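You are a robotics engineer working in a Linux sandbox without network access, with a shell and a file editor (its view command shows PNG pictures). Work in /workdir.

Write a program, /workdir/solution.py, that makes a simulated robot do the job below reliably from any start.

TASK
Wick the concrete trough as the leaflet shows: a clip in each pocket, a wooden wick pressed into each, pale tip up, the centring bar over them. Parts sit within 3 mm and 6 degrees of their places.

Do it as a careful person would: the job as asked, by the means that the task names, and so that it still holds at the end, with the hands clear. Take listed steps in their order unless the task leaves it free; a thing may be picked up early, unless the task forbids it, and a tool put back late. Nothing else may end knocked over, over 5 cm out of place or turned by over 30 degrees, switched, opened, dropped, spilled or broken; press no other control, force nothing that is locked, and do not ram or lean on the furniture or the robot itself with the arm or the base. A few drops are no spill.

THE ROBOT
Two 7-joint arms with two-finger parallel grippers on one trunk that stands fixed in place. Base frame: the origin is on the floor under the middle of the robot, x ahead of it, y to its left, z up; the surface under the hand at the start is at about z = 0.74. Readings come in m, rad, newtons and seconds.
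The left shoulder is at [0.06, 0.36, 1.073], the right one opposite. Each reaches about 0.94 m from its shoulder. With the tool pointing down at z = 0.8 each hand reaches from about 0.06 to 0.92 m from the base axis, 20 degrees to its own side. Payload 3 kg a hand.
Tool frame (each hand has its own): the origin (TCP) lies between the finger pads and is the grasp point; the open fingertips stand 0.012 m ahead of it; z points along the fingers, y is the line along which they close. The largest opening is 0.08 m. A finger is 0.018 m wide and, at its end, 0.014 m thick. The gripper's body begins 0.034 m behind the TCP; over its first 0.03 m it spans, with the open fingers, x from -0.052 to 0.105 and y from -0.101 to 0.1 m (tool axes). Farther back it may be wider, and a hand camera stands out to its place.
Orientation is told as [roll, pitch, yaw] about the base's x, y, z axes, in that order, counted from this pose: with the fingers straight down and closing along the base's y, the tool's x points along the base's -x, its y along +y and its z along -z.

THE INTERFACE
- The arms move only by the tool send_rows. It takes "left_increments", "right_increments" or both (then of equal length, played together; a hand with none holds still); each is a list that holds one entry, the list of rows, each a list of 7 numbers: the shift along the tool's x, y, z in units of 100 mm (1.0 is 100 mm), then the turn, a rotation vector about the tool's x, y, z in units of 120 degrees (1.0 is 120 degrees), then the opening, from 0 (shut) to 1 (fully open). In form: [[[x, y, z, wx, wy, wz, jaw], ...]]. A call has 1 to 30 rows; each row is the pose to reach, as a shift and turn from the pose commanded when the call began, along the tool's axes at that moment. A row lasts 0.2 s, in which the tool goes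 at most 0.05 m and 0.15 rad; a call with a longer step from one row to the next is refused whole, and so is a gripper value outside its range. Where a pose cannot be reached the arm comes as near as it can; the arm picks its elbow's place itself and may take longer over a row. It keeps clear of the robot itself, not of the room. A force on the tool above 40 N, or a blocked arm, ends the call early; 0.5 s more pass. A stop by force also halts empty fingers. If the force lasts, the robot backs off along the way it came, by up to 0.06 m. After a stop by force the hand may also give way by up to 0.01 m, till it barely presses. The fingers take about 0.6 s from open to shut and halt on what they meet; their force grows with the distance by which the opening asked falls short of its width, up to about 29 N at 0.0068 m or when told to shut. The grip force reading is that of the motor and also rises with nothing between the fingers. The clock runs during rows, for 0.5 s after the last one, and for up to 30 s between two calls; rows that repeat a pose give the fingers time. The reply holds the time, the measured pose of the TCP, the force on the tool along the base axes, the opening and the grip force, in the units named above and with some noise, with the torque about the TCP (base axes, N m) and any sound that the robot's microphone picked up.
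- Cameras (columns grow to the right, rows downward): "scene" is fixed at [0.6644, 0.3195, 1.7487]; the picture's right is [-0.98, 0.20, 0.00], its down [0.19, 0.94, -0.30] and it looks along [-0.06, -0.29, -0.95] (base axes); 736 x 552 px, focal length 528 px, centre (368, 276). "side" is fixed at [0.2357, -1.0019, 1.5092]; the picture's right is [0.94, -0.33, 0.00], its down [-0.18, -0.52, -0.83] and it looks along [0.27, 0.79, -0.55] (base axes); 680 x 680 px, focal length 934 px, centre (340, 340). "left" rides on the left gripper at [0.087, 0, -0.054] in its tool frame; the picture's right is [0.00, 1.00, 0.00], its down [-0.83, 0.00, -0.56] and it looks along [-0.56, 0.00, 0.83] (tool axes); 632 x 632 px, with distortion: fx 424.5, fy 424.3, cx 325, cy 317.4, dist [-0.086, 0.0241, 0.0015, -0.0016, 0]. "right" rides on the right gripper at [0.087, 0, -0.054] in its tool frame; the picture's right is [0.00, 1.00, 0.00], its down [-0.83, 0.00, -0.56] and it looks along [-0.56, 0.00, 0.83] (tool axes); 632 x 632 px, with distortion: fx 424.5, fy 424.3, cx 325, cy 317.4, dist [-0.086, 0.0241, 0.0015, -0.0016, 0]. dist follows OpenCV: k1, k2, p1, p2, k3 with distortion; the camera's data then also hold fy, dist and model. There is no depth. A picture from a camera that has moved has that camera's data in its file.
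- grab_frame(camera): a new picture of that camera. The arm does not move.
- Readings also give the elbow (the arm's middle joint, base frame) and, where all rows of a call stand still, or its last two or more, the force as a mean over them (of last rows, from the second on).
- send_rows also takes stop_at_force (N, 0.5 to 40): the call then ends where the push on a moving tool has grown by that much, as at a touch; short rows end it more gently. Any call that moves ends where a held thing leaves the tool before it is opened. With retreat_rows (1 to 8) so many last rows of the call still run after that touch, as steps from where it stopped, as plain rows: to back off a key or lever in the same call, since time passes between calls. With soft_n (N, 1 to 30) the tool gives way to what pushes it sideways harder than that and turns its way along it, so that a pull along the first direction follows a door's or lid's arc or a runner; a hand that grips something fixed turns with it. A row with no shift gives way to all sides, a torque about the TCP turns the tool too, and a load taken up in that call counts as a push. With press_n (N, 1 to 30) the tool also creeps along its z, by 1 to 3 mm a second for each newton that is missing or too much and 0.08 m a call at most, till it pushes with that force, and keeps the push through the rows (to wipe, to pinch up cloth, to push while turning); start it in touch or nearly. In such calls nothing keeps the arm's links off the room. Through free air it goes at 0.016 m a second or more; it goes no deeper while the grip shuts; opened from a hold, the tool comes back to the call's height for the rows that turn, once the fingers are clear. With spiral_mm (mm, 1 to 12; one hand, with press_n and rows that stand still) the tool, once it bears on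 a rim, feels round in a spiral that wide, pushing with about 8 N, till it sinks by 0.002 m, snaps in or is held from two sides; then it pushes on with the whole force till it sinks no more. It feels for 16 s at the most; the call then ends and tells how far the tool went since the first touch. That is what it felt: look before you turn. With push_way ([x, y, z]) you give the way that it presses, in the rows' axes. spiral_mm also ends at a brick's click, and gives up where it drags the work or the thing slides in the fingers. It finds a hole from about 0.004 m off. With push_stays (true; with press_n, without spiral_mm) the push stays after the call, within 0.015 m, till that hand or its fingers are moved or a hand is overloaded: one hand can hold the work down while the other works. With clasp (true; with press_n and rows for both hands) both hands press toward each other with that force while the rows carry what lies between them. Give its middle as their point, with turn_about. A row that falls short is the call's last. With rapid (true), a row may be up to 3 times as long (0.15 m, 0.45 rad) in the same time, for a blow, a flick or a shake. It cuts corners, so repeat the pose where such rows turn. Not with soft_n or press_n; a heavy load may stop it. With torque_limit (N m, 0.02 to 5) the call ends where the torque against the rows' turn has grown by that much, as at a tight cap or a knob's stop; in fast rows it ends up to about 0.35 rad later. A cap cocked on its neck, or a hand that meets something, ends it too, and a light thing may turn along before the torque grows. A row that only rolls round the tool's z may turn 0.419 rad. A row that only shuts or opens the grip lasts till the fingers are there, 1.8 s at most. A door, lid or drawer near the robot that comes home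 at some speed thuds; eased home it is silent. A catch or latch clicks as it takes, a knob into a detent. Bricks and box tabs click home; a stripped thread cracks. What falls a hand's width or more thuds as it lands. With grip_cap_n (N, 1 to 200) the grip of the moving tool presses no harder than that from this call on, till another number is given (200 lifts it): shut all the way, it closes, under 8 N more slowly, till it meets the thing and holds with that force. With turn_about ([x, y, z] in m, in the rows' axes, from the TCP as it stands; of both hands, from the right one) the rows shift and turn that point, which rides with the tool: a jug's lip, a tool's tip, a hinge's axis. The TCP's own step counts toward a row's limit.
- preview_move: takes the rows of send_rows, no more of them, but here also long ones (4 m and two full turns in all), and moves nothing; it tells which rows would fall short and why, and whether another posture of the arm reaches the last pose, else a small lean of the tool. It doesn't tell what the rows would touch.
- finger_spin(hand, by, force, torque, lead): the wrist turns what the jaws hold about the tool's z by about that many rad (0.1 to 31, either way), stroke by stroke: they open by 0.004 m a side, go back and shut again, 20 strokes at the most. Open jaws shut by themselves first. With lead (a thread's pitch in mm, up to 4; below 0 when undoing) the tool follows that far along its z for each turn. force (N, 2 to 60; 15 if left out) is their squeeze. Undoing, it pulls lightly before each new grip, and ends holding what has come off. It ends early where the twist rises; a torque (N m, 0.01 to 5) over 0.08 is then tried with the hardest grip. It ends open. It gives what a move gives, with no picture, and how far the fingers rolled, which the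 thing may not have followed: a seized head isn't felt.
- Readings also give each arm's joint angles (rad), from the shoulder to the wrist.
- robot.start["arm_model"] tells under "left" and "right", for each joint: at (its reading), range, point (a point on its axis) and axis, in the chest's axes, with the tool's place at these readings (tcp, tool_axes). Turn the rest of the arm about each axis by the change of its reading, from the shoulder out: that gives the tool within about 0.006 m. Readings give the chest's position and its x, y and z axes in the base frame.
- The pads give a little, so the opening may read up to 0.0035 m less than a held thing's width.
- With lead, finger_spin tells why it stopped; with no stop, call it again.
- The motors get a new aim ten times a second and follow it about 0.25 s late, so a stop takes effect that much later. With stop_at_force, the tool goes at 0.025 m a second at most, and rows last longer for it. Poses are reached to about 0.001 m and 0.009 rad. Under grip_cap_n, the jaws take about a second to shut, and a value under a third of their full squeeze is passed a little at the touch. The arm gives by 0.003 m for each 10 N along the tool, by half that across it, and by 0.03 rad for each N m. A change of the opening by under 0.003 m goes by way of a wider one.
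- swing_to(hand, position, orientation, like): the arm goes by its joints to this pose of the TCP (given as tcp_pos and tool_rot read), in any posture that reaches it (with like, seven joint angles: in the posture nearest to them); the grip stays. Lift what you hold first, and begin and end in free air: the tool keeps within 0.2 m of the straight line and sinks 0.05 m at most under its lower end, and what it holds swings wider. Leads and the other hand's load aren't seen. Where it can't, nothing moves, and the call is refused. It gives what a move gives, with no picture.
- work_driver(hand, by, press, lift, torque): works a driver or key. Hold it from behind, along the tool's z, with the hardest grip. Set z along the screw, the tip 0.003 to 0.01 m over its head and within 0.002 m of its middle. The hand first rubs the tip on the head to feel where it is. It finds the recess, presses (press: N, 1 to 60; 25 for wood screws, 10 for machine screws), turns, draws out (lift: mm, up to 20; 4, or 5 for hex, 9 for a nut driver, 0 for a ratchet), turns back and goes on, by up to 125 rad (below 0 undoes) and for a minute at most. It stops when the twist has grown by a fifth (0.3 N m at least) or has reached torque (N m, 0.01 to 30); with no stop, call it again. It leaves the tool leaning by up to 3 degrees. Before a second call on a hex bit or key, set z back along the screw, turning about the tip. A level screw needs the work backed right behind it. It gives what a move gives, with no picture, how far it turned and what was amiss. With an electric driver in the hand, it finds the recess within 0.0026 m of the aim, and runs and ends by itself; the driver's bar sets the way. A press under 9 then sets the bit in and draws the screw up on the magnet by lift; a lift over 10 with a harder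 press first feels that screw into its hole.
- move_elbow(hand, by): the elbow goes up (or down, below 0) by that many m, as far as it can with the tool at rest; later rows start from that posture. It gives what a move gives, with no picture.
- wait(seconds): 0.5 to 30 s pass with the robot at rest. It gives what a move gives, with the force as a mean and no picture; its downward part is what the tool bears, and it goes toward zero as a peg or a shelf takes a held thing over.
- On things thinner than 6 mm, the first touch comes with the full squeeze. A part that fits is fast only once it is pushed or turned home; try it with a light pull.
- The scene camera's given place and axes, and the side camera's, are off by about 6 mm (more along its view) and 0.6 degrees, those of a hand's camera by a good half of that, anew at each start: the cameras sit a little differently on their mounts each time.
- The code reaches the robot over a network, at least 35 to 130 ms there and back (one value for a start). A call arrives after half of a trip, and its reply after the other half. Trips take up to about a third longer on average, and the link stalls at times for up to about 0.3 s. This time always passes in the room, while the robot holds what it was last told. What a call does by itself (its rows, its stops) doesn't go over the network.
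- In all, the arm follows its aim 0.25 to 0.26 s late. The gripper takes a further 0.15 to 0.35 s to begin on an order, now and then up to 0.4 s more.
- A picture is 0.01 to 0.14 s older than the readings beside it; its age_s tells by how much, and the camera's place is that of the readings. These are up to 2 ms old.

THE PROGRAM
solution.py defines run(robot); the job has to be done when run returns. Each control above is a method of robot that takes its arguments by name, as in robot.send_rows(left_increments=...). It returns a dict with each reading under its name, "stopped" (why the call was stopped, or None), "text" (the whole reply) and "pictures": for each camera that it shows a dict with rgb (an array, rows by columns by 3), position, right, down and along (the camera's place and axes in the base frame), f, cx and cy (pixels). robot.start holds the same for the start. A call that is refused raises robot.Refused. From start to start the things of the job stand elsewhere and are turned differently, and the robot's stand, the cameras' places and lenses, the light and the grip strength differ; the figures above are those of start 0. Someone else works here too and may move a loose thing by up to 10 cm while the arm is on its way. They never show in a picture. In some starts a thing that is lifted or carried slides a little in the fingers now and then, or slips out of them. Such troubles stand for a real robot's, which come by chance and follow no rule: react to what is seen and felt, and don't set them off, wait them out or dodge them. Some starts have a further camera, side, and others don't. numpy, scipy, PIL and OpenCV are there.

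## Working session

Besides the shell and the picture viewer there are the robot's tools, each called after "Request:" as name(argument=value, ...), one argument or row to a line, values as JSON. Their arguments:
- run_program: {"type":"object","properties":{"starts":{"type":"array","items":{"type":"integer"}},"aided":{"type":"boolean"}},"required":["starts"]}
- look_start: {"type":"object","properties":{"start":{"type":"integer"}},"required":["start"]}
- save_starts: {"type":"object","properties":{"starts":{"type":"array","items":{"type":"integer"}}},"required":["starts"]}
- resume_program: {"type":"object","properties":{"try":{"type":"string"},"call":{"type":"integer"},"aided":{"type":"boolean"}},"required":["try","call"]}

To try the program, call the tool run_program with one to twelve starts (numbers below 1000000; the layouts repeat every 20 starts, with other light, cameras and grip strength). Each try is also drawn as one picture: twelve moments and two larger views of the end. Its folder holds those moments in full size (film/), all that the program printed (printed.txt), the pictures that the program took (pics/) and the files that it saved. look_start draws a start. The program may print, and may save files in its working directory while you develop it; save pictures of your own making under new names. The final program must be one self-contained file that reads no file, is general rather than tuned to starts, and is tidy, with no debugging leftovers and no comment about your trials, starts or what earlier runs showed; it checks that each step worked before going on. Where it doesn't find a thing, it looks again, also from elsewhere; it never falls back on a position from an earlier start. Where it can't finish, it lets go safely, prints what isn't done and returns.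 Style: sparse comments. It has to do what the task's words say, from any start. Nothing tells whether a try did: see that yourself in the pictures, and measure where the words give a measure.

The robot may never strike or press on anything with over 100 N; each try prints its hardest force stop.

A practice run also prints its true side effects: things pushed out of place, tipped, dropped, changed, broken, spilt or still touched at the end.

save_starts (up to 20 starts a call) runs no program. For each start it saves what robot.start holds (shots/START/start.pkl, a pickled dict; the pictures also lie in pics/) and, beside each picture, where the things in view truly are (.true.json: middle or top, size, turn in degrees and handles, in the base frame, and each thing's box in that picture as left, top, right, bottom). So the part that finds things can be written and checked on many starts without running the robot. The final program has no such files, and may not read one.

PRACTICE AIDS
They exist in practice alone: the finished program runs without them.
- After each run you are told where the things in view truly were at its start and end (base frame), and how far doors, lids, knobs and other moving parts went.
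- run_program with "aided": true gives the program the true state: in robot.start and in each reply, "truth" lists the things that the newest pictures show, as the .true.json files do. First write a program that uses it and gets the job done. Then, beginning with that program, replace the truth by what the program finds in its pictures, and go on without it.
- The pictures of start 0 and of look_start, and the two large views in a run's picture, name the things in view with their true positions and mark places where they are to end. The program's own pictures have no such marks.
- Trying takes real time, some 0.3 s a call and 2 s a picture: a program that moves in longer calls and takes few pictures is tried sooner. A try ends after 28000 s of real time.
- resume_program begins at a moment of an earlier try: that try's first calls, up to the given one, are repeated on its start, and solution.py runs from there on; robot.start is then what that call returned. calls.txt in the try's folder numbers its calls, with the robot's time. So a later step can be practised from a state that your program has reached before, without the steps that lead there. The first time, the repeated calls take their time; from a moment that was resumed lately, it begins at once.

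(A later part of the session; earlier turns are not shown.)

```bash
cd /workdir && cat src/e_arm.py src/f_bench.py
```

```text
# ---------------------------------------------------------------- the arms

OPEN = 0.08
RELEASE = 0.008
LONGEST_STRETCH = 0.708


class Arm:
    """One hand. Its pose is kept in the frame of its camera's places, which is steadier than the readings."""

    def __init__(self, robot, side):
        self.robot, self.side = robot, side
        self.sign = 1 if side == 'left' else -1
        self.shoulder = np.add(robot.start['chest position'], robot.start['arm_model'][side]['point'][0])
        self.mount, self.calibrated, self.mat_tint = np.eye(4), False, None
        self.offset, self.twist = np.zeros(3), np.eye(4)
        self.reply = robot.start
        self.opening = OPEN
        self.load, self.grasp, self.in_hand = None, None, None
        self.mat_tint = self.adopt(robot.start['pictures'][side]).mat_tint
        self.aim = self.tool
        self.rest = tool_pose((0.4, self.sign * 0.62, 1.1), -self.sign * 0.7)

    @property
    def width(self):
        return self.reply[self.side + '_grip_width']

    @property
    def force(self):
        return np.array(self.reply[self.side + '_force'])

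    @property
    def reading(self):
        turn = Rotation.from_euler('xyz', self.reply[self.side + '_tool_rot']).as_matrix()
        return pose(self.reply[self.side + '_tcp_pos'], turn) @ TOOL_DOWN

    @property
    def tool(self):
        return shifted(self.reading, self.offset) @ self.twist

    @property
    def held(self):
        return self.tool @ self.in_hand

    def solid(self, tool):
        hand = hand_solid(tool, max(self.opening, self.width))
        return hand + self.load.solid.at(tool @ self.in_hand) if self.load else hand

    def wrist(self, tool):
        """The bulk of the wrist, which stands off the tool's axis towards the shoulder."""
        back = tool[:3, 3] - 0.207 * tool[:3, 2]
        off = unit(np.cross(tool[:3, 2], np.cross(self.shoulder - back, tool[:3, 2])))
        axes = np.column_stack([off, np.cross(tool[:3, 2], off), tool[:3, 2]])
        return box(50, 60, 50).at(pose(back + 0.088 * off, axes))

    def adopt(self, picture):
        view = View(picture, self)
        self.offset = view.tool[:3, 3] - self.reading[:3, 3]
        self.twist = pose(turn=(inv(self.reading) @ view.tool)[:3, :3])
        return view

    def look(self):
        return self.adopt(self.robot.grab_frame(camera=self.side)['pictures'][self.side])

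    def yaw(self, tool):
        """The tool's yaw, unwound to the range of the wrist."""
        return wrap(yaw_and_tilt(tool)[0], self.easy_yaw(tool[:3, 3]))

    def easy_yaw(self, position):
        return heading(position - self.shoulder) - self.sign * 45 * DEG

    def strain(self, tool):
        """How awkward a pose is for the arm; infinite where it is out of reach."""
        back = tool[:3, 3] - 0.207 * tool[:3, 2] - self.shoulder
        along = back @ tool[:3, 2]
        stretch = np.hypot(along, norm(back - along * tool[:3, 2]) - 0.088)
        wound = abs(self.yaw(tool) - self.easy_yaw(tool[:3, 3]))
        if not 0.24 < stretch < LONGEST_STRETCH or wound > 150 * DEG:
            return np.inf
        return (max(0, stretch - 0.66, 0.3 - stretch) / 0.03) ** 2 + (wound / (110 * DEG)) ** 4

    def between(self, a, b, step, turn):
        """Poses from a to b, turning the way that the wrist allows."""
        first, last = (np.r_[p[:3, 3], self.yaw(p), yaw_and_tilt(p)[1]] for p in (a, b))
        change = last - first
        count = int(max(norm(change[:3]) / step, (abs(change[3]) + norm(change[4:])) / turn)) + 1
        return [tool_pose(v[:3], v[3], v[4:]) for v in np.linspace(first, last, count + 1)[1:]]

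    def rows(self, poses):
        steps = [inv(self.aim) @ p for p in poses]
        rows = [np.r_[s[:3, 3] * 10, rotvec(s) / (120 * DEG), self.opening / OPEN].tolist() for s in steps]
        return {self.side + '_increments': [rows]}

    def play(self, poses, **options):
        """Send one call and tell whether the hand got to its end."""
        self.reply = self.robot.send_rows(**self.rows(poses), **options)
        arrived = (not self.reply['stopped'] and distance(self.tool, poses[-1]) < 0.013
                   and norm(rotvec(inv(poses[-1]) @ self.tool)) < 0.08)
        self.aim = self.tool if self.reply['stopped'] else poses[-1]
        if self.load and self.width < self.grasp.width / 2:
            name, self.load = self.load.name, None
            raise Slip(f'the {name} slipped out of the fingers')
        return arrived

    def follow(self, waypoints):
        step, turn = (0.035, 0.13) if self.load else (0.042, 0.135)
        poses = [p for a, b in zip([self.aim] + waypoints, waypoints) if not np.allclose(a, b)
                 for p in self.between(a, b, step, turn) + [b]] + waypoints[-1:]
        for chunk in np.array_split(np.array(poses), (len(poses) - 1) // 22 + 1):
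            if not self.play(chunk):
                raise Setback(f'the {self.side} arm did not get there')

    def can_reach(self, waypoints):
        """Ask the robot whether the arm can go through these poses."""
        poses = [p for a, b in zip([self.aim] + waypoints, waypoints) for p in self.between(a, b, 0.4, 1.0)]
        try:
            text = self.robot.preview_move(**self.rows(poses))['text']
        except self.robot.Refused:
            return False
        return 'short' not in text

    def set_jaws(self, opening, **options):
        self.opening = opening
        for _ in range(3):
            before = self.width
            self.play([self.aim] * 3, **options)
            if abs(self.width - (opening or before)) < (1.5 if opening else 0.5) * MM:
                break

    def let_go(self):
        self.load = None
        self.set_jaws(min(self.width + RELEASE, OPEN))

    def feel(self, goal, force, step=0.005):
        """Go straight towards a pose and tell whether a push of that force ended the move."""
        poses = self.between(self.aim, goal, max(step, distance(self.aim, goal) / 27), 0.1) + [goal]
        return not self.play(poses, stop_at_force=force)

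    def feel_round(self):
        """Bear down and circle until the load drops in."""
        self.play([self.aim] * 2, press_n=5, spiral_mm=3, push_way=(-self.aim[2, :3]).tolist())
        self.aim = self.tool

    def ease_to(self, goal, force=5, step=0.005):
        """A short move near things. Slow moves end close to their aim, so they also show where that really is."""
        if self.feel(goal, force, step):
            raise Setback(f'the {self.side} hand touched something on its way')
        self.aim = shifted(self.aim, 0.25 * (self.tool - self.aim)[:3, 3])


# ---------------------------------------------------------------- the bench

TRAVEL_HEIGHT = TABLE + 0.092
TABLE_TOP = box(2000, 2000, (-100, 0)).at(on_table(0, 0))


class Bench:
    """What is known to stand where. Fitted parts are kept in the trough's frame, by shape and pocket."""

    def __init__(self):
        self.places = {}
        self.moved = set()
        self.stores = Boxes()
        self.loose = []
        self.stock = set(PLACES)
        self.fitted = {}

    def parts(self, apart_from=None, place=None):
        found = list(self.places.items()) + [(shape, self.places[TROUGH] @ at) for (shape, _), at in self.fitted.items()]
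        if BLOCK in self.places:
            found += [(WICK, block_seat(self.places[BLOCK], k)) for k in self.stock]
        return [(shape, at) for shape, at in found if shape is not apart_from or distance(at, place) > 0.014]

    def solid(self, apart_from=None, place=None):
        """The table and all that is on it, apart from the given shape at the given place."""
        loose = [box(14, 14, (0, CLIP_TOP)).at(pose(point)) for shape, point in self.loose if shape is CLIP
                 and (place is None or norm((point - apply(place, apart_from.middle))[:2]) > 0.018)]
        return union([TABLE_TOP, self.stores, *loose] + [shape.solid.at(at) for shape, at in self.parts(apart_from, place)])

    def cover(self, apart_from=None, place=None):
        """What may hide a thing in a picture."""
        return union(shape.solid.at(at).grown(-0.3 * MM) for shape, at in self.parts(apart_from, place))

    def missing(self, shape):
        return [k for k in ([0] if shape is BAR else PLACES) if (shape, k) not in self.fitted]

    def misfits(self, within, degrees):
        """The wicks, or the bar, that sit farther than that from their seats."""
        def off(shape, k, at):
            points = shape.middle * np.array([[1], [2]])
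            return (norm(apply(at, points) - apply(seat(shape, k), points)).max() > within
                    or norm(rotvec(at)) > degrees * DEG)

        return [(shape, k) for (shape, k), at in self.fitted.items() if shape is not CLIP and off(shape, k, at)]

    def target(self, shape, k):
        """Where to aim a part: at its seat, or for the bar along the line of the wicks' tips."""
        place = self.places[TROUGH] @ seat(shape, k)
        if shape is not BAR:
            return place
        x, y, _ = np.transpose([apply(self.fitted[WICK, n], WICK_TOP * MM * UP) for n in PLACES])
        slope = (y[2] - y[0]) / (x[2] - x[0])
        return place @ pose((0, (y - slope * x)[:2].mean(), 0), (0, 0, slope))

    def seat_under(self, shape, place):
        """The number of the open seat that a part has fallen into, if any."""
        room = {CLIP: (2, 2, 2.8), WICK: (6, 3, 12), BAR: (4, 3, 11)}[shape]
        for k in self.missing(shape):
            off = nearest_way(inv(self.places[TROUGH] @ seat(shape, k)) @ place, np.eye(4))
            if (np.abs(off[:3, 3]) / MM < room).all() and norm(rotvec(off)) < (14 if shape is WICK else 6) * DEG:
                return k
        return None

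    def notice(self, view):
        """Note the large things that have gone from their places, and the small ones lying about."""
        spread = np.array(list(product(np.linspace(-1, 1, 13), SIDES, [0])))
        for shape, place in self.places.items():
            points = spread * np.maximum(shape.patch.halves[0] - 0.014, 0.006)
            seen = view.colour_at(apply(place @ shape.patch.frames[0], points))
            if (seen == MAT).sum() > max(2, 0.15 * (seen != UNSEEN).sum()):
                self.moved.add(shape)
        clear = view.camera[2, 3] > TABLE + 0.14 and not self.moved and not len(view.load.halves)
        found = list(islands(view, (self.cover() + self.stores).grown(0.005))) if clear else []
        around = lattice(0.008, 0.008, [0.005])
        self.loose = found + [(shape, point) for shape, point in self.loose
                              if (view.colour_at(point + around) != MAT).mean() > 0.2
                              and all(norm(point - new) > 0.02 for _, new in found)]

    def find(self, shape, views, centre, span):
        """A part that lies anyhow about a point, on the table or on other things, or None."""
        cover = self.cover()
        known = union(other.solid.at(at) for other, at in self.parts() if other.colour == shape.colour
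                      and other not in (TROUGH, LEAFLET) or shape is BAR and other is LEAFLET).grown(0.004)
        if shape is not CLIP:
            return find_fallen(shape, views, centre, span, cover, known + self.stores)
        ground = (lattice(span, 0.004, np.array([0, FLOOR, BAR_TOP, BLOCK_TOP]) * MM) + (*centre[:2], TABLE)).reshape(-1, 3)
        ground = ground[(cover + TABLE_TOP).contain(ground - 0.003 * UP) & ~known.grown(0.008).contain(ground)
                        & ~(cover + self.stores).grown(0.004).contain(ground + 0.009 * UP)]
        return find_clip(views, busy_points(views, ground, cover), cover) if len(ground) else None

    def free_spots(self, near):
        """Bare places of the table that both arms reach."""
        things = self.solid()
        points = (lattice(0.24, 0.04, [TABLE]) + (0.6, 0, 0))[:8].reshape(-1, 3)
        merit = np.array([min(box(1, 1, (0, 300)).at(pose(point)).gap(Boxes(things.frames[1:], things.halves[1:])), 0.09)
                          - 0.1 * norm(point - near) for point in points])
        for _ in range(3):
            best = points[merit.argmax()]
            yield best
            merit[norm(points - best) < 0.11] = -np.inf

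    def ledges(self):
        """Places for a wick lying on the block with its pale end over the edge."""
        edges = ([(x, side * 30, side * 90) for x in (-55, -25, 0, 25, 55) for side in SIDES]
                 + [(side * 80, y, 90 - side * 90) for y in (-16, 16) for side in SIDES])
        lying = pose((-40 * MM, 0, (BLOCK_TOP + 4) * MM), (0, np.pi / 2, 0)) @ pose(turn=(0, 0, np.pi / 2))
        return [self.places[BLOCK] @ pose((x * MM, y * MM, 0), (0, 0, yaw * DEG)) @ lying for x, y, yaw in edges]

    def raised(self, arm, tool, extra=0.0):
        return shifted(tool, UP * max(0, TRAVEL_HEIGHT + extra - arm.solid(tool).lowest()))

    def route(self, arm, goal):
        """Waypoints up, turned, across and down that stay clear of everything known."""
        things = self.solid()
        tall = self.stores + union(shape.solid.at(at) for shape, at in self.parts() if shape is LEAFLET)

        def room(tool):
            hand = arm.solid(tool) + arm.wrist(tool)
            return min(hand.gap(tall), 2 * hand.gap(things)) if np.isfinite(arm.strain(tool)) else -np.inf

        def drawn_in(tool, by):
            return shifted(tool, by * unit((arm.shoulder - tool[:3, 3]) * (1, 1, 0)))

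        start, end = self.raised(arm, arm.aim), self.raised(arm, goal)
        needed = min(0.02, max(room(start) - 0.002, 0.002), max(room(end) - 0.002, 0.002))
        for extra, pull, share in product((0, 0.07, 0.2), (0, 0.06, 0.15), (0, 0.5, 1)):
            a, b = (drawn_in(self.raised(arm, tool, extra), pull) for tool in (start, end))
            height = max(a[2, 3], b[2, 3]) if arm.load else 0
            turning = np.maximum(a[:3, 3] + share * (b[:3, 3] - a[:3, 3]), (-np.inf, -np.inf, height))
            middle = [pose(turning, a[:3, :3]), pose(turning, b[:3, :3])] if arm.load or share else []
            way = [start, a, *middle, b, end]
            if all(room(p) > needed for u, v in zip(way, way[1:]) if not np.allclose(u, v)
                   for p in arm.between(u, v, 0.03, 0.2)):
                return way + [goal]
        raise Setback(f'no clear way for the {arm.side} hand')

    def vantage(self, arm, point, span, yaws=None, nod=0.0):
        """An easy pose from which the hand's camera sees a point from about that far, near one of those yaws."""
        outward = unit(np.cross(point - arm.shoulder, UP))
        asides = (-0.48, 0.48) if arm.load is BAR else [0]
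        turns = product(np.arange(-np.pi, np.pi, 0.3), [0]) if yaws is None else product(yaws, (0, -0.4, 0.4, -1, 1))
        options = []
        for (yaw, swerve), slant, extra, aside in product(turns, (0, 0.2, 0.4, 0.6), (0, 0.04, 0.1, 0.2), asides):
            turn = tool_pose((0, 0, 0), yaw + swerve, slant * outward) @ pose(turn=(0, nod, 0))
            sight = unit(np.array([-np.sin(24 * DEG), aside, np.cos(24 * DEG)]))
            tool = shifted(turn, point - apply(turn, CAMERA[:3, 3] + (span + extra) * sight))
            effort = arm.strain(tool) + 0.3 * abs(arm.yaw(tool) - arm.yaw(arm.tool)) + distance(tool, arm.tool)
            options.append((effort + 3 * slant + 20 * extra + 6 * abs(swerve), tool))
        things = self.solid()
        for _, tool in sorted(options, key=lambda option: option[0]):
            tool = self.raised(arm, tool)
            if np.isfinite(arm.strain(tool)) and arm.solid(tool).gap(things) > 0.012:
                return tool
        raise Setback(f'the {arm.side} hand cannot get a view there')
```

```bash
cd /workdir && cat src/g_grasp.py dbg.py
```

```text
# ---------------------------------------------------------------- grasps

Grasp = namedtuple('Grasp', 'cost hold width opening squeeze skims works')
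Plan = namedtuple('Plan', 'arm grasp place goal')
MOST_LEAN = 53 * DEG
SKIM = 15


def grasps_across(axis, point, width, angles, backs=(0,), cost=0, squeeze=200, works=False):
    """Grasps closing along one axis of a part, coming from those angles about it, set back by so many mm."""
    for side, angle, back, narrow in product(SIDES, angles, backs, (0, 1)):
        closing = side * np.eye(3)[axis]
        approach = apply(pose(turn=closing * angle * DEG), (1, 0, 0) if axis == 2 else -UP)
        hold = pose((point - back * approach) * MM, np.column_stack([np.cross(closing, approach), closing, approach]))
        yield Grasp(cost + narrow + back / 4, hold, width * MM, (width + 12.5 - 6 * narrow) * MM, squeeze,
                    back == SKIM, works)


SLANTS, ALL_ROUND, DEPTHS = range(-40, 41, 5), range(-180, 180, 10), (0, 4, 8)
WORKING_GRASPS = {
    CLIP: [*grasps_across(1, (0, 0, 21.5), 6.1, SLANTS, works=True)],
    WICK: [*grasps_across(1, (0, 0, 52), 1.2, SLANTS, works=True),
           *grasps_across(0, (0, 0, 58), 18.5, range(-52, 53, 4), cost=5, squeeze=14, works=True)],
    BAR: [*grasps_across(1, (0, 0, 15.5), 27.7, SLANTS, works=True)],
}
RESCUE_GRASPS = {
    CLIP: [*grasps_across(1, (0, 0, 21), 6.1, range(-100, 101, 10), DEPTHS),
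           *grasps_across(0, (0, 0, 10), 25, ALL_ROUND, DEPTHS),
           *grasps_across(2, (0, 0, 11), 22, ALL_ROUND, DEPTHS, cost=2)],
    WICK: [grasp for axis, z, width in ((0, 56, 18.5), (0, 33, 18.5), (0, 10, 18.5), (1, 56, 1.2), (1, 33, 1.2),
                                        (1, 10, 1.2), (2, 33, 65.5))
           for angles, backs in [(ALL_ROUND, DEPTHS)] + [((-90, 90), [SKIM])] * (axis != 1)
           for grasp in grasps_across(axis, (0, 0, z), width, angles, backs, cost=axis, squeeze=10)],
    BAR: [grasp for axis, width in ((1, 27.7), (2, 8)) for x in (-31, 31)
          for grasp in grasps_across(axis, (x, 0, 13), width, ALL_ROUND, DEPTHS)],
}


def tool_lean(tool):
    return np.pi - lean(tool)


def pick_pose(place, grasp):
    """The tool's pose for a grasp, its jaws kept level as far as the part will follow them."""
    tool = place @ grasp.hold
    slope = np.clip(np.arcsin(np.clip(tool[2, 1], -1, 1)), -15 * DEG, 15 * DEG)
    return pose(tool[:3, 3], slope * unit(np.cross(UP, tool[:3, 1]))) @ pose(turn=tool[:3, :3])


def clearance(arm, tool, opening, things):
    if not np.isfinite(arm.strain(shifted(tool, 0.09 * UP))):
        return -np.inf
    return min(fingers(opening).at(tool).gap(things), (HAND_BODY.at(tool) + arm.wrist(tool)).gap(things) - 0.003)


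class Planner:
    """Chooses the arm, the grasp and the place to go to. Poses that led to a setback count against a plan."""

    def __init__(self, bench, arms):
        self.bench, self.arms = bench, arms
        self.failed = []

    def effort(self, arm, tool):
        if tool_lean(tool) > MOST_LEAN:
            return np.inf
        failures = sum(other is arm and distance(tool, old) < 0.012 and np.abs(tool - old).max() < 0.25
                       for other, old in self.failed)
        return arm.strain(tool) + 2 * tool_lean(tool) + 2 * failures

    def transfer(self, shape, places, grasps, goals, ask=True):
        """The easiest way from one of the places to one of goals(grasp), given as (cost, place), or None."""
        arms = [arm for arm in self.arms if arm.load] or self.arms
        picks = [(0 if arm.load else grasp.cost + self.effort(arm, pick_pose(place, grasp)), arm, grasp, place)
                 for arm, grasp, place in product(arms, grasps, places)]
        best, least = None, np.inf
        for cost, arm, grasp, place in sorted(picks, key=lambda pick: pick[0]):
            if cost >= least:
                break
            things, pick = self.bench.solid(shape, place), pick_pose(place, grasp)
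            cost += 0 if arm.load else tightness(clearance(arm, pick, grasp.opening, things))
            ends = [(cost + extra + self.effort(arm, goal @ grasp.hold), goal)
                    for extra, goal in (goals(grasp) if cost < least else []) if cost + extra < least]
            for total, goal in sorted(ends, key=lambda end: end[0]):
                if total >= least:
                    break
                put = goal @ grasp.hold
                total += 0.3 * abs(arm.yaw(put) - arm.yaw(pick)) + tightness(clearance(arm, put, grasp.width + RELEASE, things))
                way = [self.bench.raised(arm, pick), pick][:0 if arm.load else 2] + [self.bench.raised(arm, put), put]
                if total < least and (not ask or arm.can_reach(way)):
                    best, least = Plan(arm, grasp, place, goal), total - 0.3
        return best

    def to_seat(self, shape, places, grasps, numbers=None, ask=True):
        seats = [(0, way) for k in numbers or self.bench.missing(shape) for way in either_way(self.bench.target(shape, k))]
        return self.transfer(shape, places, [grasp for grasp in grasps if grasp.works], lambda _: seats, ask)

    def to_ledge(self, place, grasps):
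        ledges = [(0, way) for ledge in self.bench.ledges() if self.to_seat(WICK, [ledge], WORKING_GRASPS[WICK], ask=False)
                  for way in either_way(ledge)]
        return self.transfer(WICK, [place], grasps, lambda _: ledges)

    def to_table(self, shape, place, grasps):
        """To a bare place, if possible so nearly upright that the part settles on its foot."""
        spots, things = list(self.bench.free_spots(place[:3, 3])), self.bench.solid(shape, place)

        def goals(grasp):
            for nod in np.arange(-45, 46, 15) * DEG:
                attitude = TOOL_DOWN @ pose(turn=(nod, 0, 0) if shape is BAR else (0, nod, 0)) @ inv(grasp.hold)
                cost = 0 if shape is WICK else 4 * lean(attitude) if lean(attitude) < 40 * DEG else 12
                for spot, yaw in product(spots, np.arange(0, 360, 45) * DEG):
                    goal = resting(shape, pose(turn=yaw * UP) @ attitude, spot + 3 * MM * UP)
                    if shape is not BAR or shape.solid.at(shifted(goal, 0.01 * UP)).gap(things) > 0.01:
                        yield cost + 5 * norm(spot - spots[0]), goal

        return self.transfer(shape, [place], grasps, goals)

    def aside(self, shape, place, grasps):
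        return shape is WICK and self.to_ledge(place, grasps) or self.to_table(shape, place, grasps)

    def drag(self, shape, place):
        """An arm and two poses that slide a hemmed-in part into the open under the shut fingertips, or None."""
        things, middle = self.bench.solid(shape, place), apply(place, shape.middle)
        top = np.r_[middle[:2], apply(place, shape.edges[:, :3])[:, 2].max() + 0.015]
        walls = things.halves[:, 2] + things.frames[:, 2, 3] > middle[2] + 0.004
        walls = Boxes(things.frames[walls], things.halves[walls])
        shift = max(lattice(0.024, 0.008, [0]).reshape(-1, 3),
                    key=lambda by: sum(shape.solid.at(shifted(place, share * by)).gap(walls) for share in (0.5, 1)))
        options = [(arm, tool_pose(top + share * shift, yaw)) for arm, yaw, share
                   in product(self.arms, np.arange(0, 360, 15) * DEG, (0, 0.3))]
        costs = [self.effort(arm, tool) + tightness(min(clearance(arm, end, 0, things) for end in (tool, shifted(tool, shift))))
                 for arm, tool in options]
        return (*options[np.argmin(costs)], shift) if np.isfinite(min(costs)) else None


def tightness(room):
    return max(0, 6 - room / MM) / 2 if room > 1.2 * MM else np.inf




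# ======== development wrapper (not part of the final program)
import pickle, time, traceback
_run = run
def run(robot):
    F = open('log.txt', 'w'); LOG = []; S = dict(t=0, where=[], truth=None)
    np.set_printoptions(precision=2, suppress=True, linewidth=200)
    def say(*a): print('%6.1f' % S['t'], *a, file=F); F.flush()
    def six(p): return np.r_[p[:3, 3] / MM, rotvec(p) / DEG]
    globals()['say'] = say
    class Proxy:
        start = robot.start; Refused = robot.Refused; n = 0; last = robot.start
        def __getattr__(s, name):
            def call(**kw):
                s.n += 1; r = getattr(robot, name)(**kw)
                if name == 'grab_frame':
                    c = kw['camera']; S['truth'] = r.get('truth')
                    a = [a for a in S['job'].arms if a.side == c]
                    LOG.append(dict(tag='/'.join(S['where']), side=c, pic=r['pictures'][c], truth=r.get('truth'), call=s.n,
                                    reply={k: v for k, v in s.last.items() if k not in ('pictures', 'truth', 'arm_model')},
                                    state=dict(mount=a[0].mount, load=a[0].load and a[0].load.name, in_hand=a[0].in_hand) if a else {},
                                    places={k.name: v for k, v in S['job'].bench.places.items()}, fitted={(k[0].name, k[1]): v for k, v in S['job'].bench.fitted.items()}, stock=set(S['job'].bench.stock), stores=(S['job'].bench.stores.frames, S['job'].bench.stores.halves), loose=[(k.name, p) for k, p in S['job'].bench.loose]))
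                    say('#%d pic %d' % (s.n, len(LOG) - 1), c)
                elif name == 'preview_move':
                    if 'short' in r['text'] or s.n < 60: say('#%d preview' % s.n, r['text'][:200].replace('\n', ' | '))
                elif 'time_s' in r:
                    s.last = r; S['t'] = r['time_s']; sd = 'left' if 'left_increments' in kw or kw.get('hand') == 'left' else 'right'
                    heard = [l for l in r['text'].split('\n') if 'heard' in l]
                    say('#%d   .' % s.n, sd[0], len(kw.get(sd + '_increments', [[]])[0]), np.array(r[sd + '_tcp_pos']) * 1e3, 'w%.1f' % (r[sd + '_grip_width'] * 1e3),
                        'e%.1f,%.1f,%.1f' % tuple((r[sd + '_tcp_pos'] + S['goal'][0].offset - S['goal'][1][:3, 3]) / MM), r[sd + '_force'] if norm(np.array(r[sd + '_force'])) > 2 else '', *['%s=%s' % (k[:4], v) for k, v in kw.items() if 'incr' not in k], 'STOP ' + r['stopped'].split(': ', 1)[-1][:24] if r['stopped'] else '', heard or '')
                return r
            return call
    def wrap_method(cls, name, after=None):
        f = getattr(cls, name, None)
        if f is None: return
        def g(self, *a, **k):
            if cls is Job: S['job'] = self
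            if after is None: say('>', name, *[getattr(x, 'name', getattr(x, 'side', '')) for x in a])
            S['where'].append(name); before = after and after(self, None, *a)
            try: r = f(self, *a, **k)
            except Exception as e:
                if len(S['where']) == 1: say('! ', repr(e))
                raise
            finally: S['where'].pop()
            if after: after(self, before, *a)
            return r
        setattr(cls, name, g)
    def m_load(job, before, arm, view, *a):
        if before is None: return arm.in_hand
        sh = HELD_CLIP if arm.load is CLIP else arm.load; p = view.tool @ arm.in_hand
        t = [np.r_[(np.array(t['centre']) - apply(p, arm.load.middle)) / MM, t['tilt'] - lean(p) / DEG] for t in S['truth'] or [] if arm.load.name in t['name'] and 'block' not in t['name']]
        say('  load', arm.load.name, 'change', six(inv(before) @ arm.in_hand), 'sup %.2f' % support(sh, p, [view]), min(t, key=norm) if t else '')
    def m_meas(job, before, shape, views):
        if before is None: return job.bench.places[shape]
        say('  meas', shape.name, six(inv(before) @ job.bench.places[shape]), 'sup %.2f' % support(shape, job.bench.places[shape], views, job.bench.cover(shape, before)))
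    for n in [n for n in vars(Job) if n not in ('__init__', 'go', 'look', 'look_at', 'look_around', 'middle_of', 'lift', 'work', 'nearest_arm', 'measure', 'measure_sides', 'measure_load', 'step') and callable(vars(Job)[n])]: wrap_method(Job, n)
    wrap_method(Job, 'measure_load', m_load); wrap_method(Job, 'measure', m_meas)
    def spy(owner, name, after):
        f = owner[name] if isinstance(owner, dict) else getattr(owner, name)
        def g(*a, **k):
            t = time.process_time(); r = f(*a, **k); after(r, time.process_time() - t, *a); return r
        owner.__setitem__(name, g) if isinstance(owner, dict) else setattr(owner, name, g)
    def vs_truth(shape, p):
        t = [np.r_[(np.array(t['centre']) - apply(p, shape.middle)) / MM, t['tilt']] for t in S['truth'] or [] if t['name'].endswith(shape.name)]
        return min(t, key=lambda x: norm(x[:3])) if t else ''
    def found(tag, shape, r, dt, views, cover):
        if r is None: return say('  ' + tag, shape.name, 'None')
        say('  ' + tag, shape.name, apply(r, shape.middle) / MM, 'tilt %.0f like %.2f sup %.2f %.0fs' % (lean(r) / DEG, likeness(shape, r, views, cover), support(shape, r, views, cover), dt), vs_truth(shape, r))
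    G = globals()
    spy(G, 'find_standing', lambda r, dt, sh, p, v, c: say('  seen', sh.name, *(['None'] if r is None else [six(inv(p) @ r), 'sup %.2f like %.2f' % (support(sh, r, v, c), likeness(sh, r, v, c))])))
    spy(G, 'find_clip', lambda r, dt, v, p, c: found('found', CLIP, r, dt, v, c))
    spy(G, 'find_fallen', lambda r, dt, sh, v, ce, sp, c, kn: found('found', sh, r, dt, v, c))
    spy(Planner, 'transfer', lambda r, dt, *a: a[-1] is False or say('  plan %.0fs' % dt, *(['None'] if r is None else [r.arm.side, 'w%.0f/%.0f' % (r.grasp.width / MM, r.grasp.opening / MM), r.grasp.hold[:3, 3] / MM, 'lean %.0f>%.0f tilt %.0f' % (tool_lean(r.place @ r.grasp.hold) / DEG, tool_lean(r.goal @ r.grasp.hold) / DEG, lean(r.goal) / DEG), r.goal[:3, 3] / MM, 'works' * r.grasp.works])))
    _play = Arm.play
    def play(self, poses, **k):
        S['goal'] = (self, poses[-1]); return _play(self, poses, **k)
    Arm.play = play
    t0 = time.process_time()
    try: _run(Proxy())
    except Exception: traceback.print_exc(file=F); print(traceback.format_exc()[-600:])
    print('cpu %.0f s, robot %.0f s, %d pictures' % (time.process_time() - t0, S['t'], len(LOG)))
    pickle.dump(LOG, open('log.pkl', 'wb')); F.close()
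```

```bash
cd /workdir && cat src/h_job.py
```

```text
# ---------------------------------------------------------------- the job

# Per part, in mm: how far it sinks from where it first meets its seat, how far short of home it counts as
# having entered, and the offsets to try.
Fitting = namedtuple('Fitting', 'depth entered offsets')
FITTING = {
    CLIP: Fitting(FLOOR - POCKET_FLOOR, 9, [(0, 0), (0, 0), (1.5, 0), (-1.5, 0)]),
    WICK: Fitting(CLIP_TOP - CLIP_BASE, 13, [(0, 0), (0, 1.5), (0, -1.5), (0, 3), (0, -3)]),
    BAR: Fitting(SEAT_HEIGHT[WICK] + WICK_TOP - RIM, 25,
                 [(0, 0), (0, 0), (0, 0.8), (0, -0.8), (1.5, 0), (-1.5, 0), (0, 1.6), (0, -1.6)]),
}
TOUCH, PRESS = 3, 10
MOST_STEPS, MOST_SETBACKS = 120, 25


class Job:
    def __init__(self, robot):
        self.robot = robot
        self.arms = [Arm(robot, 'right'), Arm(robot, 'left')]
        self.bench = Bench()
        self.planner = Planner(self.bench, self.arms)
        self.surveyed, self.checked = False, True
        self.astray, self.trail = False, []
        self.attempt = None
        self.reseated = []

    # moving and looking

    def go(self, arm, goal, opening=OPEN):
        """Move one hand while the other is out of the way; an empty one takes that opening once it is clear."""
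        for other in self.arms:
            if other is not arm and distance(other.tool, other.rest) > 0.05 and self.bench.places:
                other.follow(self.bench.route(other, other.rest))
        if not arm.load and opening != arm.opening:
            if distance(arm.aim, self.bench.raised(arm, arm.aim)) > 0.005:
                arm.follow([self.bench.raised(arm, arm.aim)])
            arm.opening = opening
        arm.follow(self.bench.route(arm, goal))

    def look(self, arm):
        view = arm.look()
        self.bench.notice(view)
        for shape in self.bench.moved:
            raise Setback(f'the {shape.name} is not where it was')
        return view

    def look_at(self, arm, point, span, yaws=None):
        self.go(arm, self.bench.vantage(arm, point, span, yaws))
        return self.look(arm)

    def look_around(self, point, span, again=False):
        """Three views of a point, aslant to the trough; again, from other sides."""
        arm = self.nearest_arm(point)
        if again:
            yaws = [[arm.easy_yaw(point) + turn] for turn in (-1.8, 0, 1.8)]
        else:
            along = heading(self.bench.places[TROUGH][:3, 0])
            yaws = [[along + turn, along + turn + np.pi] for turn in (0.6, 1.57, 2.5)]
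        return [self.look_at(arm, point, span, choice) for choice in yaws]

    def nearest_arm(self, point):
        return min(self.arms, key=lambda arm: norm(point - arm.shoulder) - 0.15 * (distance(arm.tool, arm.rest) > 0.05))

    def middle_of(self, shape):
        return apply(self.bench.places[shape], shape.middle)

    def measure(self, shape, views):
        bench = self.bench
        guess = levelled(bench.places[shape])
        cover = bench.cover(shape, guess)
        place = fit(shape, guess, views, cover=cover)
        if support(shape, place, views, cover, 1.5) < 0.7:
            place = match(shape, turned(guess, 3, 1), views, 0.012, 0.002, cover=cover)
        if support(shape, place, views, cover, 1.5) < 0.45:
            bench.moved.add(shape)
            raise Setback(f'the {shape.name} is not where it was')
        bench.places[shape] = place
        return place

    def measure_sides(self, view):
        """Under the bar only the long walls of the trough show."""
        bench = self.bench
        place = fit(TROUGH_SIDES, bench.places[TROUGH], [view], slack(0.01, 5, 0.3, 0.1, 0.05, 2), (8, 5, 3, 2, 2))
        if support(TROUGH_SIDES, place, [view], within=1.5) < 0.5:
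            bench.moved.add(TROUGH)
            raise Setback('the trough is not where it was')
        bench.places[TROUGH] = place

    def measure_load(self, arm, view):
        """Find the part in the fingers, where it may have slid or turned."""
        def slid(xs, zs, turns):
            return [view.tool @ pose((x * MM, 0, z * MM), (0, turn * DEG, 0)) @ arm.in_hand
                    for x, z, turn in product(xs, zs, turns)]

        view.load = Boxes()
        if arm.load is CLIP:
            place = best_fit(HELD_CLIP, slid(range(-4, 5), (-2, 0, 2), [0]), [view], slack(2, 0.5, 1, 1, 1, 1))
        elif arm.load is BAR:
            place = best_fit(BAR, slid((-4, 0, 4), [0], (-4, 0, 4)), [view], slack(3, 1, 3, 0.3, 3, 2), reaches=(12, 8, 5, 3, 2, 2))
        elif arm.grasp.width > 0.01:
            place = best_fit(WICK, slid([0], [0], range(-16, 17, 2)), [view], slack(0.5, 1, 1, 3, 2, 1))
        else:
            place = fit(WICK, view.tool @ arm.in_hand, [view], slack(0.5, 0.5, 0.3, 0.5, 0.3, 0.3), (4, 3, 2, 2))
        arm.in_hand = inv(view.tool) @ place

    # finding the large things

    def survey(self):
        bench, views = self.bench, []
        for arm in self.arms:
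            for tool in (tool_pose((0.4, arm.sign * 0.2, 1.15)), tool_pose((0.66, arm.sign * 0.3, 1.15), -arm.sign * 0.6),
                         arm.rest):
                self.go(arm, tool)
                views.append(arm.look())
        for shapes in ([LEAFLET, TROUGH], [LEAFLET, TROUGH, BLOCK]):
            for shape in shapes:
                place = find_large(shape, views)
                if place is None:
                    place = self.look_farther(shape, views)
                bench.places[shape] = nearest_way(levelled(place), bench.places.get(shape, place))
            for arm in self.arms:
                if not arm.calibrated:
                    self.calibrate(arm)
        bench.places.pop(BAR, None)
        bar = find_large(BAR, views) if bench.missing(BAR) and all(arm.load is not BAR for arm in self.arms) else None
        if bar is not None:
            bench.places[BAR] = levelled(bar)
        bench.stores = find_stores(views, bench.cover().grown(0.008)).grown(0.008)
        bench.moved.clear()
        for view in views:
            bench.notice(view)
        self.surveyed = True

    def look_farther(self, shape, views):
        for arm, (x, y, yaw) in product(self.arms, ((0.55, 0.05, -1.2), (0.6, 0.1, 0.3), (0.45, 0.4, 0.6))):
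            self.go(arm, tool_pose((x, arm.sign * y, 1.12), arm.sign * yaw))
            views.append(arm.look())
            self.go(arm, arm.rest)
            place = find_large(shape, views[-1:])
            if place is not None:
                return place
        raise Setback(f'the {shape.name} was not found')

    def calibrate(self, arm):
        trough, middle = self.bench.places[TROUGH], self.middle_of(TROUGH)
        views, places = [], []
        for span, yaw, nod in ((0.26, -1.2, 0), (0.2, -0.5, -0.25), (0.33, 0, 0), (0.24, 0.2, 0.25), (0.22, 1, 0)):
            self.go(arm, self.bench.vantage(arm, middle, span, [heading(middle - arm.shoulder) + arm.sign * yaw], nod))
            views.append(arm.look())
            places.append(match(TROUGH, turned(trough, 3, 1.5), views[-1:], 0.024, 0.002, slack(20, 20, 6, 0.5, 0.5, 5),
                                heights=(-0.007, 0, 0.007)))
            if support(TROUGH, places[-1], views[-1:]) < 0.7:
                raise Setback('the trough is not where it was')
        self.bench.places[TROUGH] = trough = calibrate_mount(arm, TROUGH, views, places)
        arm.calibrated = all(support(TROUGH, trough, [view], within=1.5) > 0.65 for view in views)
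        if not arm.calibrated:
            arm.mount = np.eye(4)
            raise Setback('the views of the trough disagree')

    def seek(self, shape):
        """Find a large thing again that has been moved."""
        bench, point = self.bench, self.middle_of(shape)
        arm = next((arm for arm in self.arms if arm.load), None) or self.nearest_arm(point)
        for span in (0.32, 0.45):
            self.go(arm, bench.vantage(arm, point, span))
            view = arm.look()
            place = find_large(shape, [view])
            if place is not None:
                bench.places[shape] = nearest_way(levelled(place), bench.places[shape])
                bench.moved.discard(shape)
                bench.notice(view)
                return
        self.surveyed = False

    # fetching parts

    def fetch(self, shape):
        bench = self.bench
        loose = [point for kind, point in bench.loose if kind is shape]
        if self.astray:
            self.search(shape, self.trail + loose)
        elif shape is CLIP and loose:
            point = min(loose, key=lambda p: norm(p - self.middle_of(TROUGH)))
            views = self.look_around(point, 0.19)
            place = find_clip(views, [point], bench.cover())
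            if place is None:
                bench.loose = [spot for spot in bench.loose if norm(spot[1] - point) > 0.02]
                raise Setback('the clip is not where it was')
            self.collect(CLIP, place)
        elif shape is WICK and bench.stock:
            self.fetch_from_block()
        elif shape is BAR and BAR in bench.places:
            point = self.middle_of(BAR)
            self.collect(BAR, self.measure(BAR, [self.look_at(self.nearest_arm(point), point, 0.24)]))
        else:
            self.search(shape, loose + self.trail + [self.middle_of(s) for s in bench.places if s is not LEAFLET])

    def fetch_from_block(self):
        bench = self.bench
        point, along = apply(bench.places[BLOCK], (0, 0, 0.04)), heading(bench.places[BLOCK][:3, 0])
        views = [self.look_at(self.nearest_arm(point), point, 0.2, [along + side * np.pi / 2 for side in SIDES])]
        block = self.measure(BLOCK, views)
        bench.stock = {k for k in bench.stock if find_standing(WICK, block_seat(block, k), views, BLOCK.solid.at(block)) is not None}
        if not bench.stock:
            raise Setback('no wick shows in the block')
        plan = self.planner.to_seat(WICK, [block_seat(block, k) for k in bench.stock], WORKING_GRASPS[WICK])
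        if not plan:
            raise Setback('no hand reaches both the wicks and the trough')
        k = min(bench.stock, key=lambda k: distance(block_seat(block, k), plan.place))
        self.take(WICK, plan, lambda view, _: block_seat(self.measure(BLOCK, [view]), k))
        bench.stock.discard(k)
        self.lift(plan.arm)

    def search(self, shape, points):
        """Look for a part about those points, at first from near, then from higher up and from other sides."""
        bench = self.bench
        points = [point for i, point in enumerate(points) if all(norm((point - p)[:2]) > 0.06 for p in points[:i])]
        for again, point in product((False, True), points):
            point = np.r_[point[:2], TABLE + 0.02]
            views = self.look_around(point, 0.3 if again or shape is BAR else 0.22, again)
            place = bench.find(shape, views, point, 0.2 if again or shape is not CLIP else 0.105)
            if place is None:
                continue
            self.astray, self.trail = True, [apply(place, shape.middle)] + self.trail
            k = bench.seat_under(shape, place)
            if k is None:
                self.collect(shape, place)
            else:
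                bench.fitted[shape, k] = nearest_way(inv(self.measure(TROUGH, views)) @ place, np.eye(4))
                self.astray, self.checked = False, False
            return
        self.astray, self.surveyed = False, False
        raise Setback(f'the {shape.name} was not found')

    def collect(self, shape, place):
        """Pick up a part for its seat, or else to put it where it can be gripped for that."""
        cover = self.bench.cover(shape, place)

        def locate(view, guess):
            found = match(shape, [guess], [view], 0.004, 0.001, slack(1, 1, 1, 0.3, 0.3, 1), cover)
            if support(shape, found, [view], cover) > 0.4:
                return found
            if (view.colour_at(apply(guess, (shape.edges[:, :3] + shape.middle) / 2)) == MAT).mean() > 0.3:
                raise Setback(f'the {shape.name} is not where it was')
            return guess

        plan = (self.planner.to_seat(shape, [place], WORKING_GRASPS[shape])
                or self.planner.aside(shape, place, RESCUE_GRASPS[shape]))
        if not plan:
            return self.drag(shape, place)
        self.take(shape, plan, locate)
        self.bench.places.pop(shape, None)
        self.bench.loose = [spot for spot in self.bench.loose if norm((spot[1] - apply(place, shape.middle))[:2]) > 0.02]
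        self.lift(plan.arm)

    def drag(self, shape, place):
        found = self.planner.drag(shape, place)
        if not found:
            raise Setback(f'the fingers cannot get at the {shape.name}')
        arm, tool, shift = found
        self.attempt = arm, tool
        self.go(arm, self.bench.raised(arm, tool), 0)
        arm.feel(shifted(tool, 0.005 * UP), TOUCH)
        if arm.feel(shifted(tool, -0.02 * UP), TOUCH, 1.2 * MM):
            arm.play([shifted(arm.aim, -MM * UP)])
            arm.feel(shifted(arm.aim, shift), PRESS, 2 * MM)
        self.lift(arm)

    def take(self, shape, plan, locate):
        """Grip a part; locate(view, guess) gives its place in a new picture."""
        arm, grasp, place, _ = plan
        tool = pick_pose(place, grasp)
        self.attempt = arm, tool
        up = unit(UP - tool[2, 1] * tool[:3, 1])
        self.go(arm, self.bench.raised(arm, shifted(tool, 0.03 * up)), grasp.opening)
        for height, step in ((0.03 if shape is WICK else 0.02, 0.005), (0, 0.003)):
            place = locate(self.look(arm), place)
            tool = pick_pose(place, grasp)
            arm.ease_to(shifted(tool, height * up), step=step)
        if grasp.skims:
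            arm.feel(shifted(tool, -8 * MM * up), TOUCH, 0.5 * MM)
        in_hand = shifted(inv(grasp.hold), (inv(arm.tool) @ tool)[:3, 3] * (1, 0, 1))
        arm.set_jaws(0, grip_cap_n=grasp.squeeze)
        if abs(arm.width - grasp.width) > min(3 * MM, grasp.width / 2):
            arm.set_jaws(grasp.opening)
            raise Setback(f'the {shape.name} was not gripped')
        arm.load, arm.grasp, arm.in_hand = shape, grasp, nearest_way(in_hand, TOOL_DOWN)
        self.astray, self.trail, self.attempt = False, [apply(place, shape.middle)], None

    def lift(self, arm):
        arm.ease_to(shifted(arm.aim, 0.025 * UP), PRESS)

    # putting parts down

    def deliver(self, arm):
        shape, held = arm.load, [arm.grasp._replace(hold=inv(arm.in_hand))]
        plan = self.planner.to_seat(shape, [arm.held], held)
        if plan:
            return self.insert(arm, plan.goal)
        plan = self.planner.aside(shape, arm.held, held)
        if not plan:
            raise Setback(f'there is no place for the {shape.name}')
        tool = plan.goal @ plan.grasp.hold
        self.attempt = arm, tool
        self.go(arm, self.bench.raised(arm, tool))
        self.look(arm)
        arm.ease_to(shifted(tool, 0.005 * UP))
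        arm.feel(shifted(tool, -0.003 * UP), TOUCH, MM)
        self.astray, self.trail = True, [apply(plan.goal, shape.middle)]
        arm.let_go()
        self.lift(arm)

    def insert(self, arm, goal):
        bench, shape, fitting = self.bench, arm.load, FITTING[arm.load]
        k = min(bench.missing(shape), key=lambda k: distance(bench.target(shape, k), goal))
        above = (fitting.depth + 8) * MM * UP

        def home(offset=(0, 0)):
            return nearest_way(bench.target(shape, k), goal) @ pose(np.array([*offset, 0]) * MM) @ inv(arm.in_hand)

        def sight():
            view = self.look(arm)
            if shape is BAR:
                self.measure_sides(view)
            else:
                self.measure(TROUGH, [view])
            self.measure_load(arm, view)

        self.attempt = arm, home()
        if shape is BAR:
            self.measure(TROUGH, [self.look_at(arm, self.middle_of(TROUGH), 0.2, [arm.yaw(home())])])
        self.go(arm, bench.raised(arm, home()))
        sight()
        arm.ease_to(shifted(home(), above))
        for offset in fitting.offsets:
            sight()
            tool = home(offset)
            arm.play([shifted(tool, above)])
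            arm.feel(shifted(tool, -4 * MM * UP), TOUCH, 1.2 * MM)
            if (arm.tool - tool)[2, 3] < fitting.entered * MM and self.press_home(arm, tool, k):
                return
            arm.ease_to(shifted(tool, above), PRESS)
        arm.grasp = arm.grasp._replace(works=False)
        raise Setback(f'the {shape.name} does not go in')

    def press_home(self, arm, tool, k):
        """Press an entered part down and leave it there. A wick stays in any case, since its clip now grips it."""
        shape = arm.load
        if shape is WICK:
            arm.feel(shifted(tool, -6 * MM * UP), PRESS, 0.8 * MM)
        elif (arm.tool - tool)[2, 3] > 2 * MM:
            arm.feel_round()
            if (arm.tool - tool)[2, 3] > 2 * MM:
                return False
        self.bench.fitted[shape, k] = seat(shape, k)
        self.checked, self.attempt = False, None
        arm.let_go()
        self.lift(arm)
        return True

    def reseat(self, shape, k):
        """Grip a part that sits askew, straighten it and press it home."""
        bench, at = self.bench, self.bench.fitted[shape, k]
        self.reseated.append((shape, k))
        plan = self.planner.to_seat(shape, [bench.places[TROUGH] @ at], WORKING_GRASPS[shape], [k])
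        if plan:
            arm = plan.arm
            self.take(shape, plan, lambda view, _: self.measure(TROUGH, [view]) @ at if shape is WICK else plan.place)
            del bench.fitted[shape, k]
            tool = nearest_way(bench.places[TROUGH] @ seat(shape, k), arm.held) @ inv(arm.in_hand)
            arm.feel(shifted(tool, max((arm.tool - tool)[2, 3], MM) * UP), PRESS, 0.5 * MM)
            self.press_home(arm, tool, k)

    def inspect(self):
        """Measure what stands in the trough; a part that shows from no side counts as lost."""
        bench, unseen = self.bench, list(self.bench.fitted)
        for again in (False, True):
            views = self.look_around(apply(bench.places[TROUGH], (0, 0, 0.04)), 0.2, again)
            trough = self.measure(TROUGH, views)
            for shape, k in list(unseen):
                place = trough @ bench.fitted[shape, k]
                found = place if shape is CLIP and (WICK, k) in bench.fitted else \
                    find_standing(shape, place, views, bench.cover(shape, place))
                if found is not None:
                    unseen.remove((shape, k))
                    bench.fitted[shape, k] = seat(shape, k) if shape is CLIP else inv(trough) @ found
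            if not unseen:
                break
        self.checked = True
        for part in unseen:
            del bench.fitted[part]
            self.astray, self.trail, self.checked = True, [self.middle_of(TROUGH)], part[0] is not WICK

    # the course of the job

    def step(self):
        """Do what is due next; tell whether there was anything."""
        bench = self.bench
        loaded = [arm for arm in self.arms if arm.load]
        wanted = [shape for shape in (CLIP, WICK, BAR) if bench.missing(shape)]
        askew = [part for part in bench.misfits(2.2 * MM, 3.5) if self.reseated.count(part) < 3]
        if not self.surveyed:
            self.survey()
        elif bench.moved:
            self.seek(next(iter(bench.moved)))
        elif loaded:
            self.deliver(loaded[0])
        elif not self.checked:
            self.inspect()
        elif askew:
            self.reseat(*askew[-1])
        elif wanted and bench.missing(BAR):
            self.fetch(wanted[0])
        else:
            return False
        return True

    def work(self):
        setbacks = 0
        for _ in range(MOST_STEPS):
            self.attempt = None
            try:
                if setbacks >= MOST_SETBACKS or not self.step():
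                    return
            except (Setback, self.robot.Refused) as setback:
                print(f'Setback: {setback}.')
                setbacks += 1
                if isinstance(setback, Slip):
                    hand = max(self.arms, key=lambda arm: distance(arm.tool, arm.rest)).tool[:3, 3]
                    self.astray, self.trail = True, [self.middle_of(TROUGH), *np.linspace(hand, self.trail[0], 4)]
                    self.checked = not self.bench.fitted
                elif self.attempt:
                    self.planner.failed.append(self.attempt)

    def withdraw(self):
        """Set down what is still held and take both hands clear."""
        for arm in sorted(self.arms, key=lambda arm: -distance(arm.tool, arm.rest)):
            for _ in range(3):
                try:
                    if arm.load:
                        arm.grasp = arm.grasp._replace(works=False)
                        self.deliver(arm)
                    self.go(arm, arm.rest)
                    break
                except (Setback, self.robot.Refused):
                    self.bench.moved.clear()

    def report(self):
        bench = self.bench
        undone = [f'{len(bench.missing(shape))} x {shape.name} not in place' for shape in (CLIP, WICK, BAR)
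                  if bench.missing(shape)] + [f'a {shape.name} sits askew' for shape, _ in bench.misfits(3 * MM, 6)]
        if not self.checked:
            undone.append('the last part is not checked')
        print('Not done: ' + ', '.join(undone) + '.' if undone else 'The trough is wicked.')


def run(robot):
    job = Job(robot)
    job.work()
    job.withdraw()
    job.report()
```

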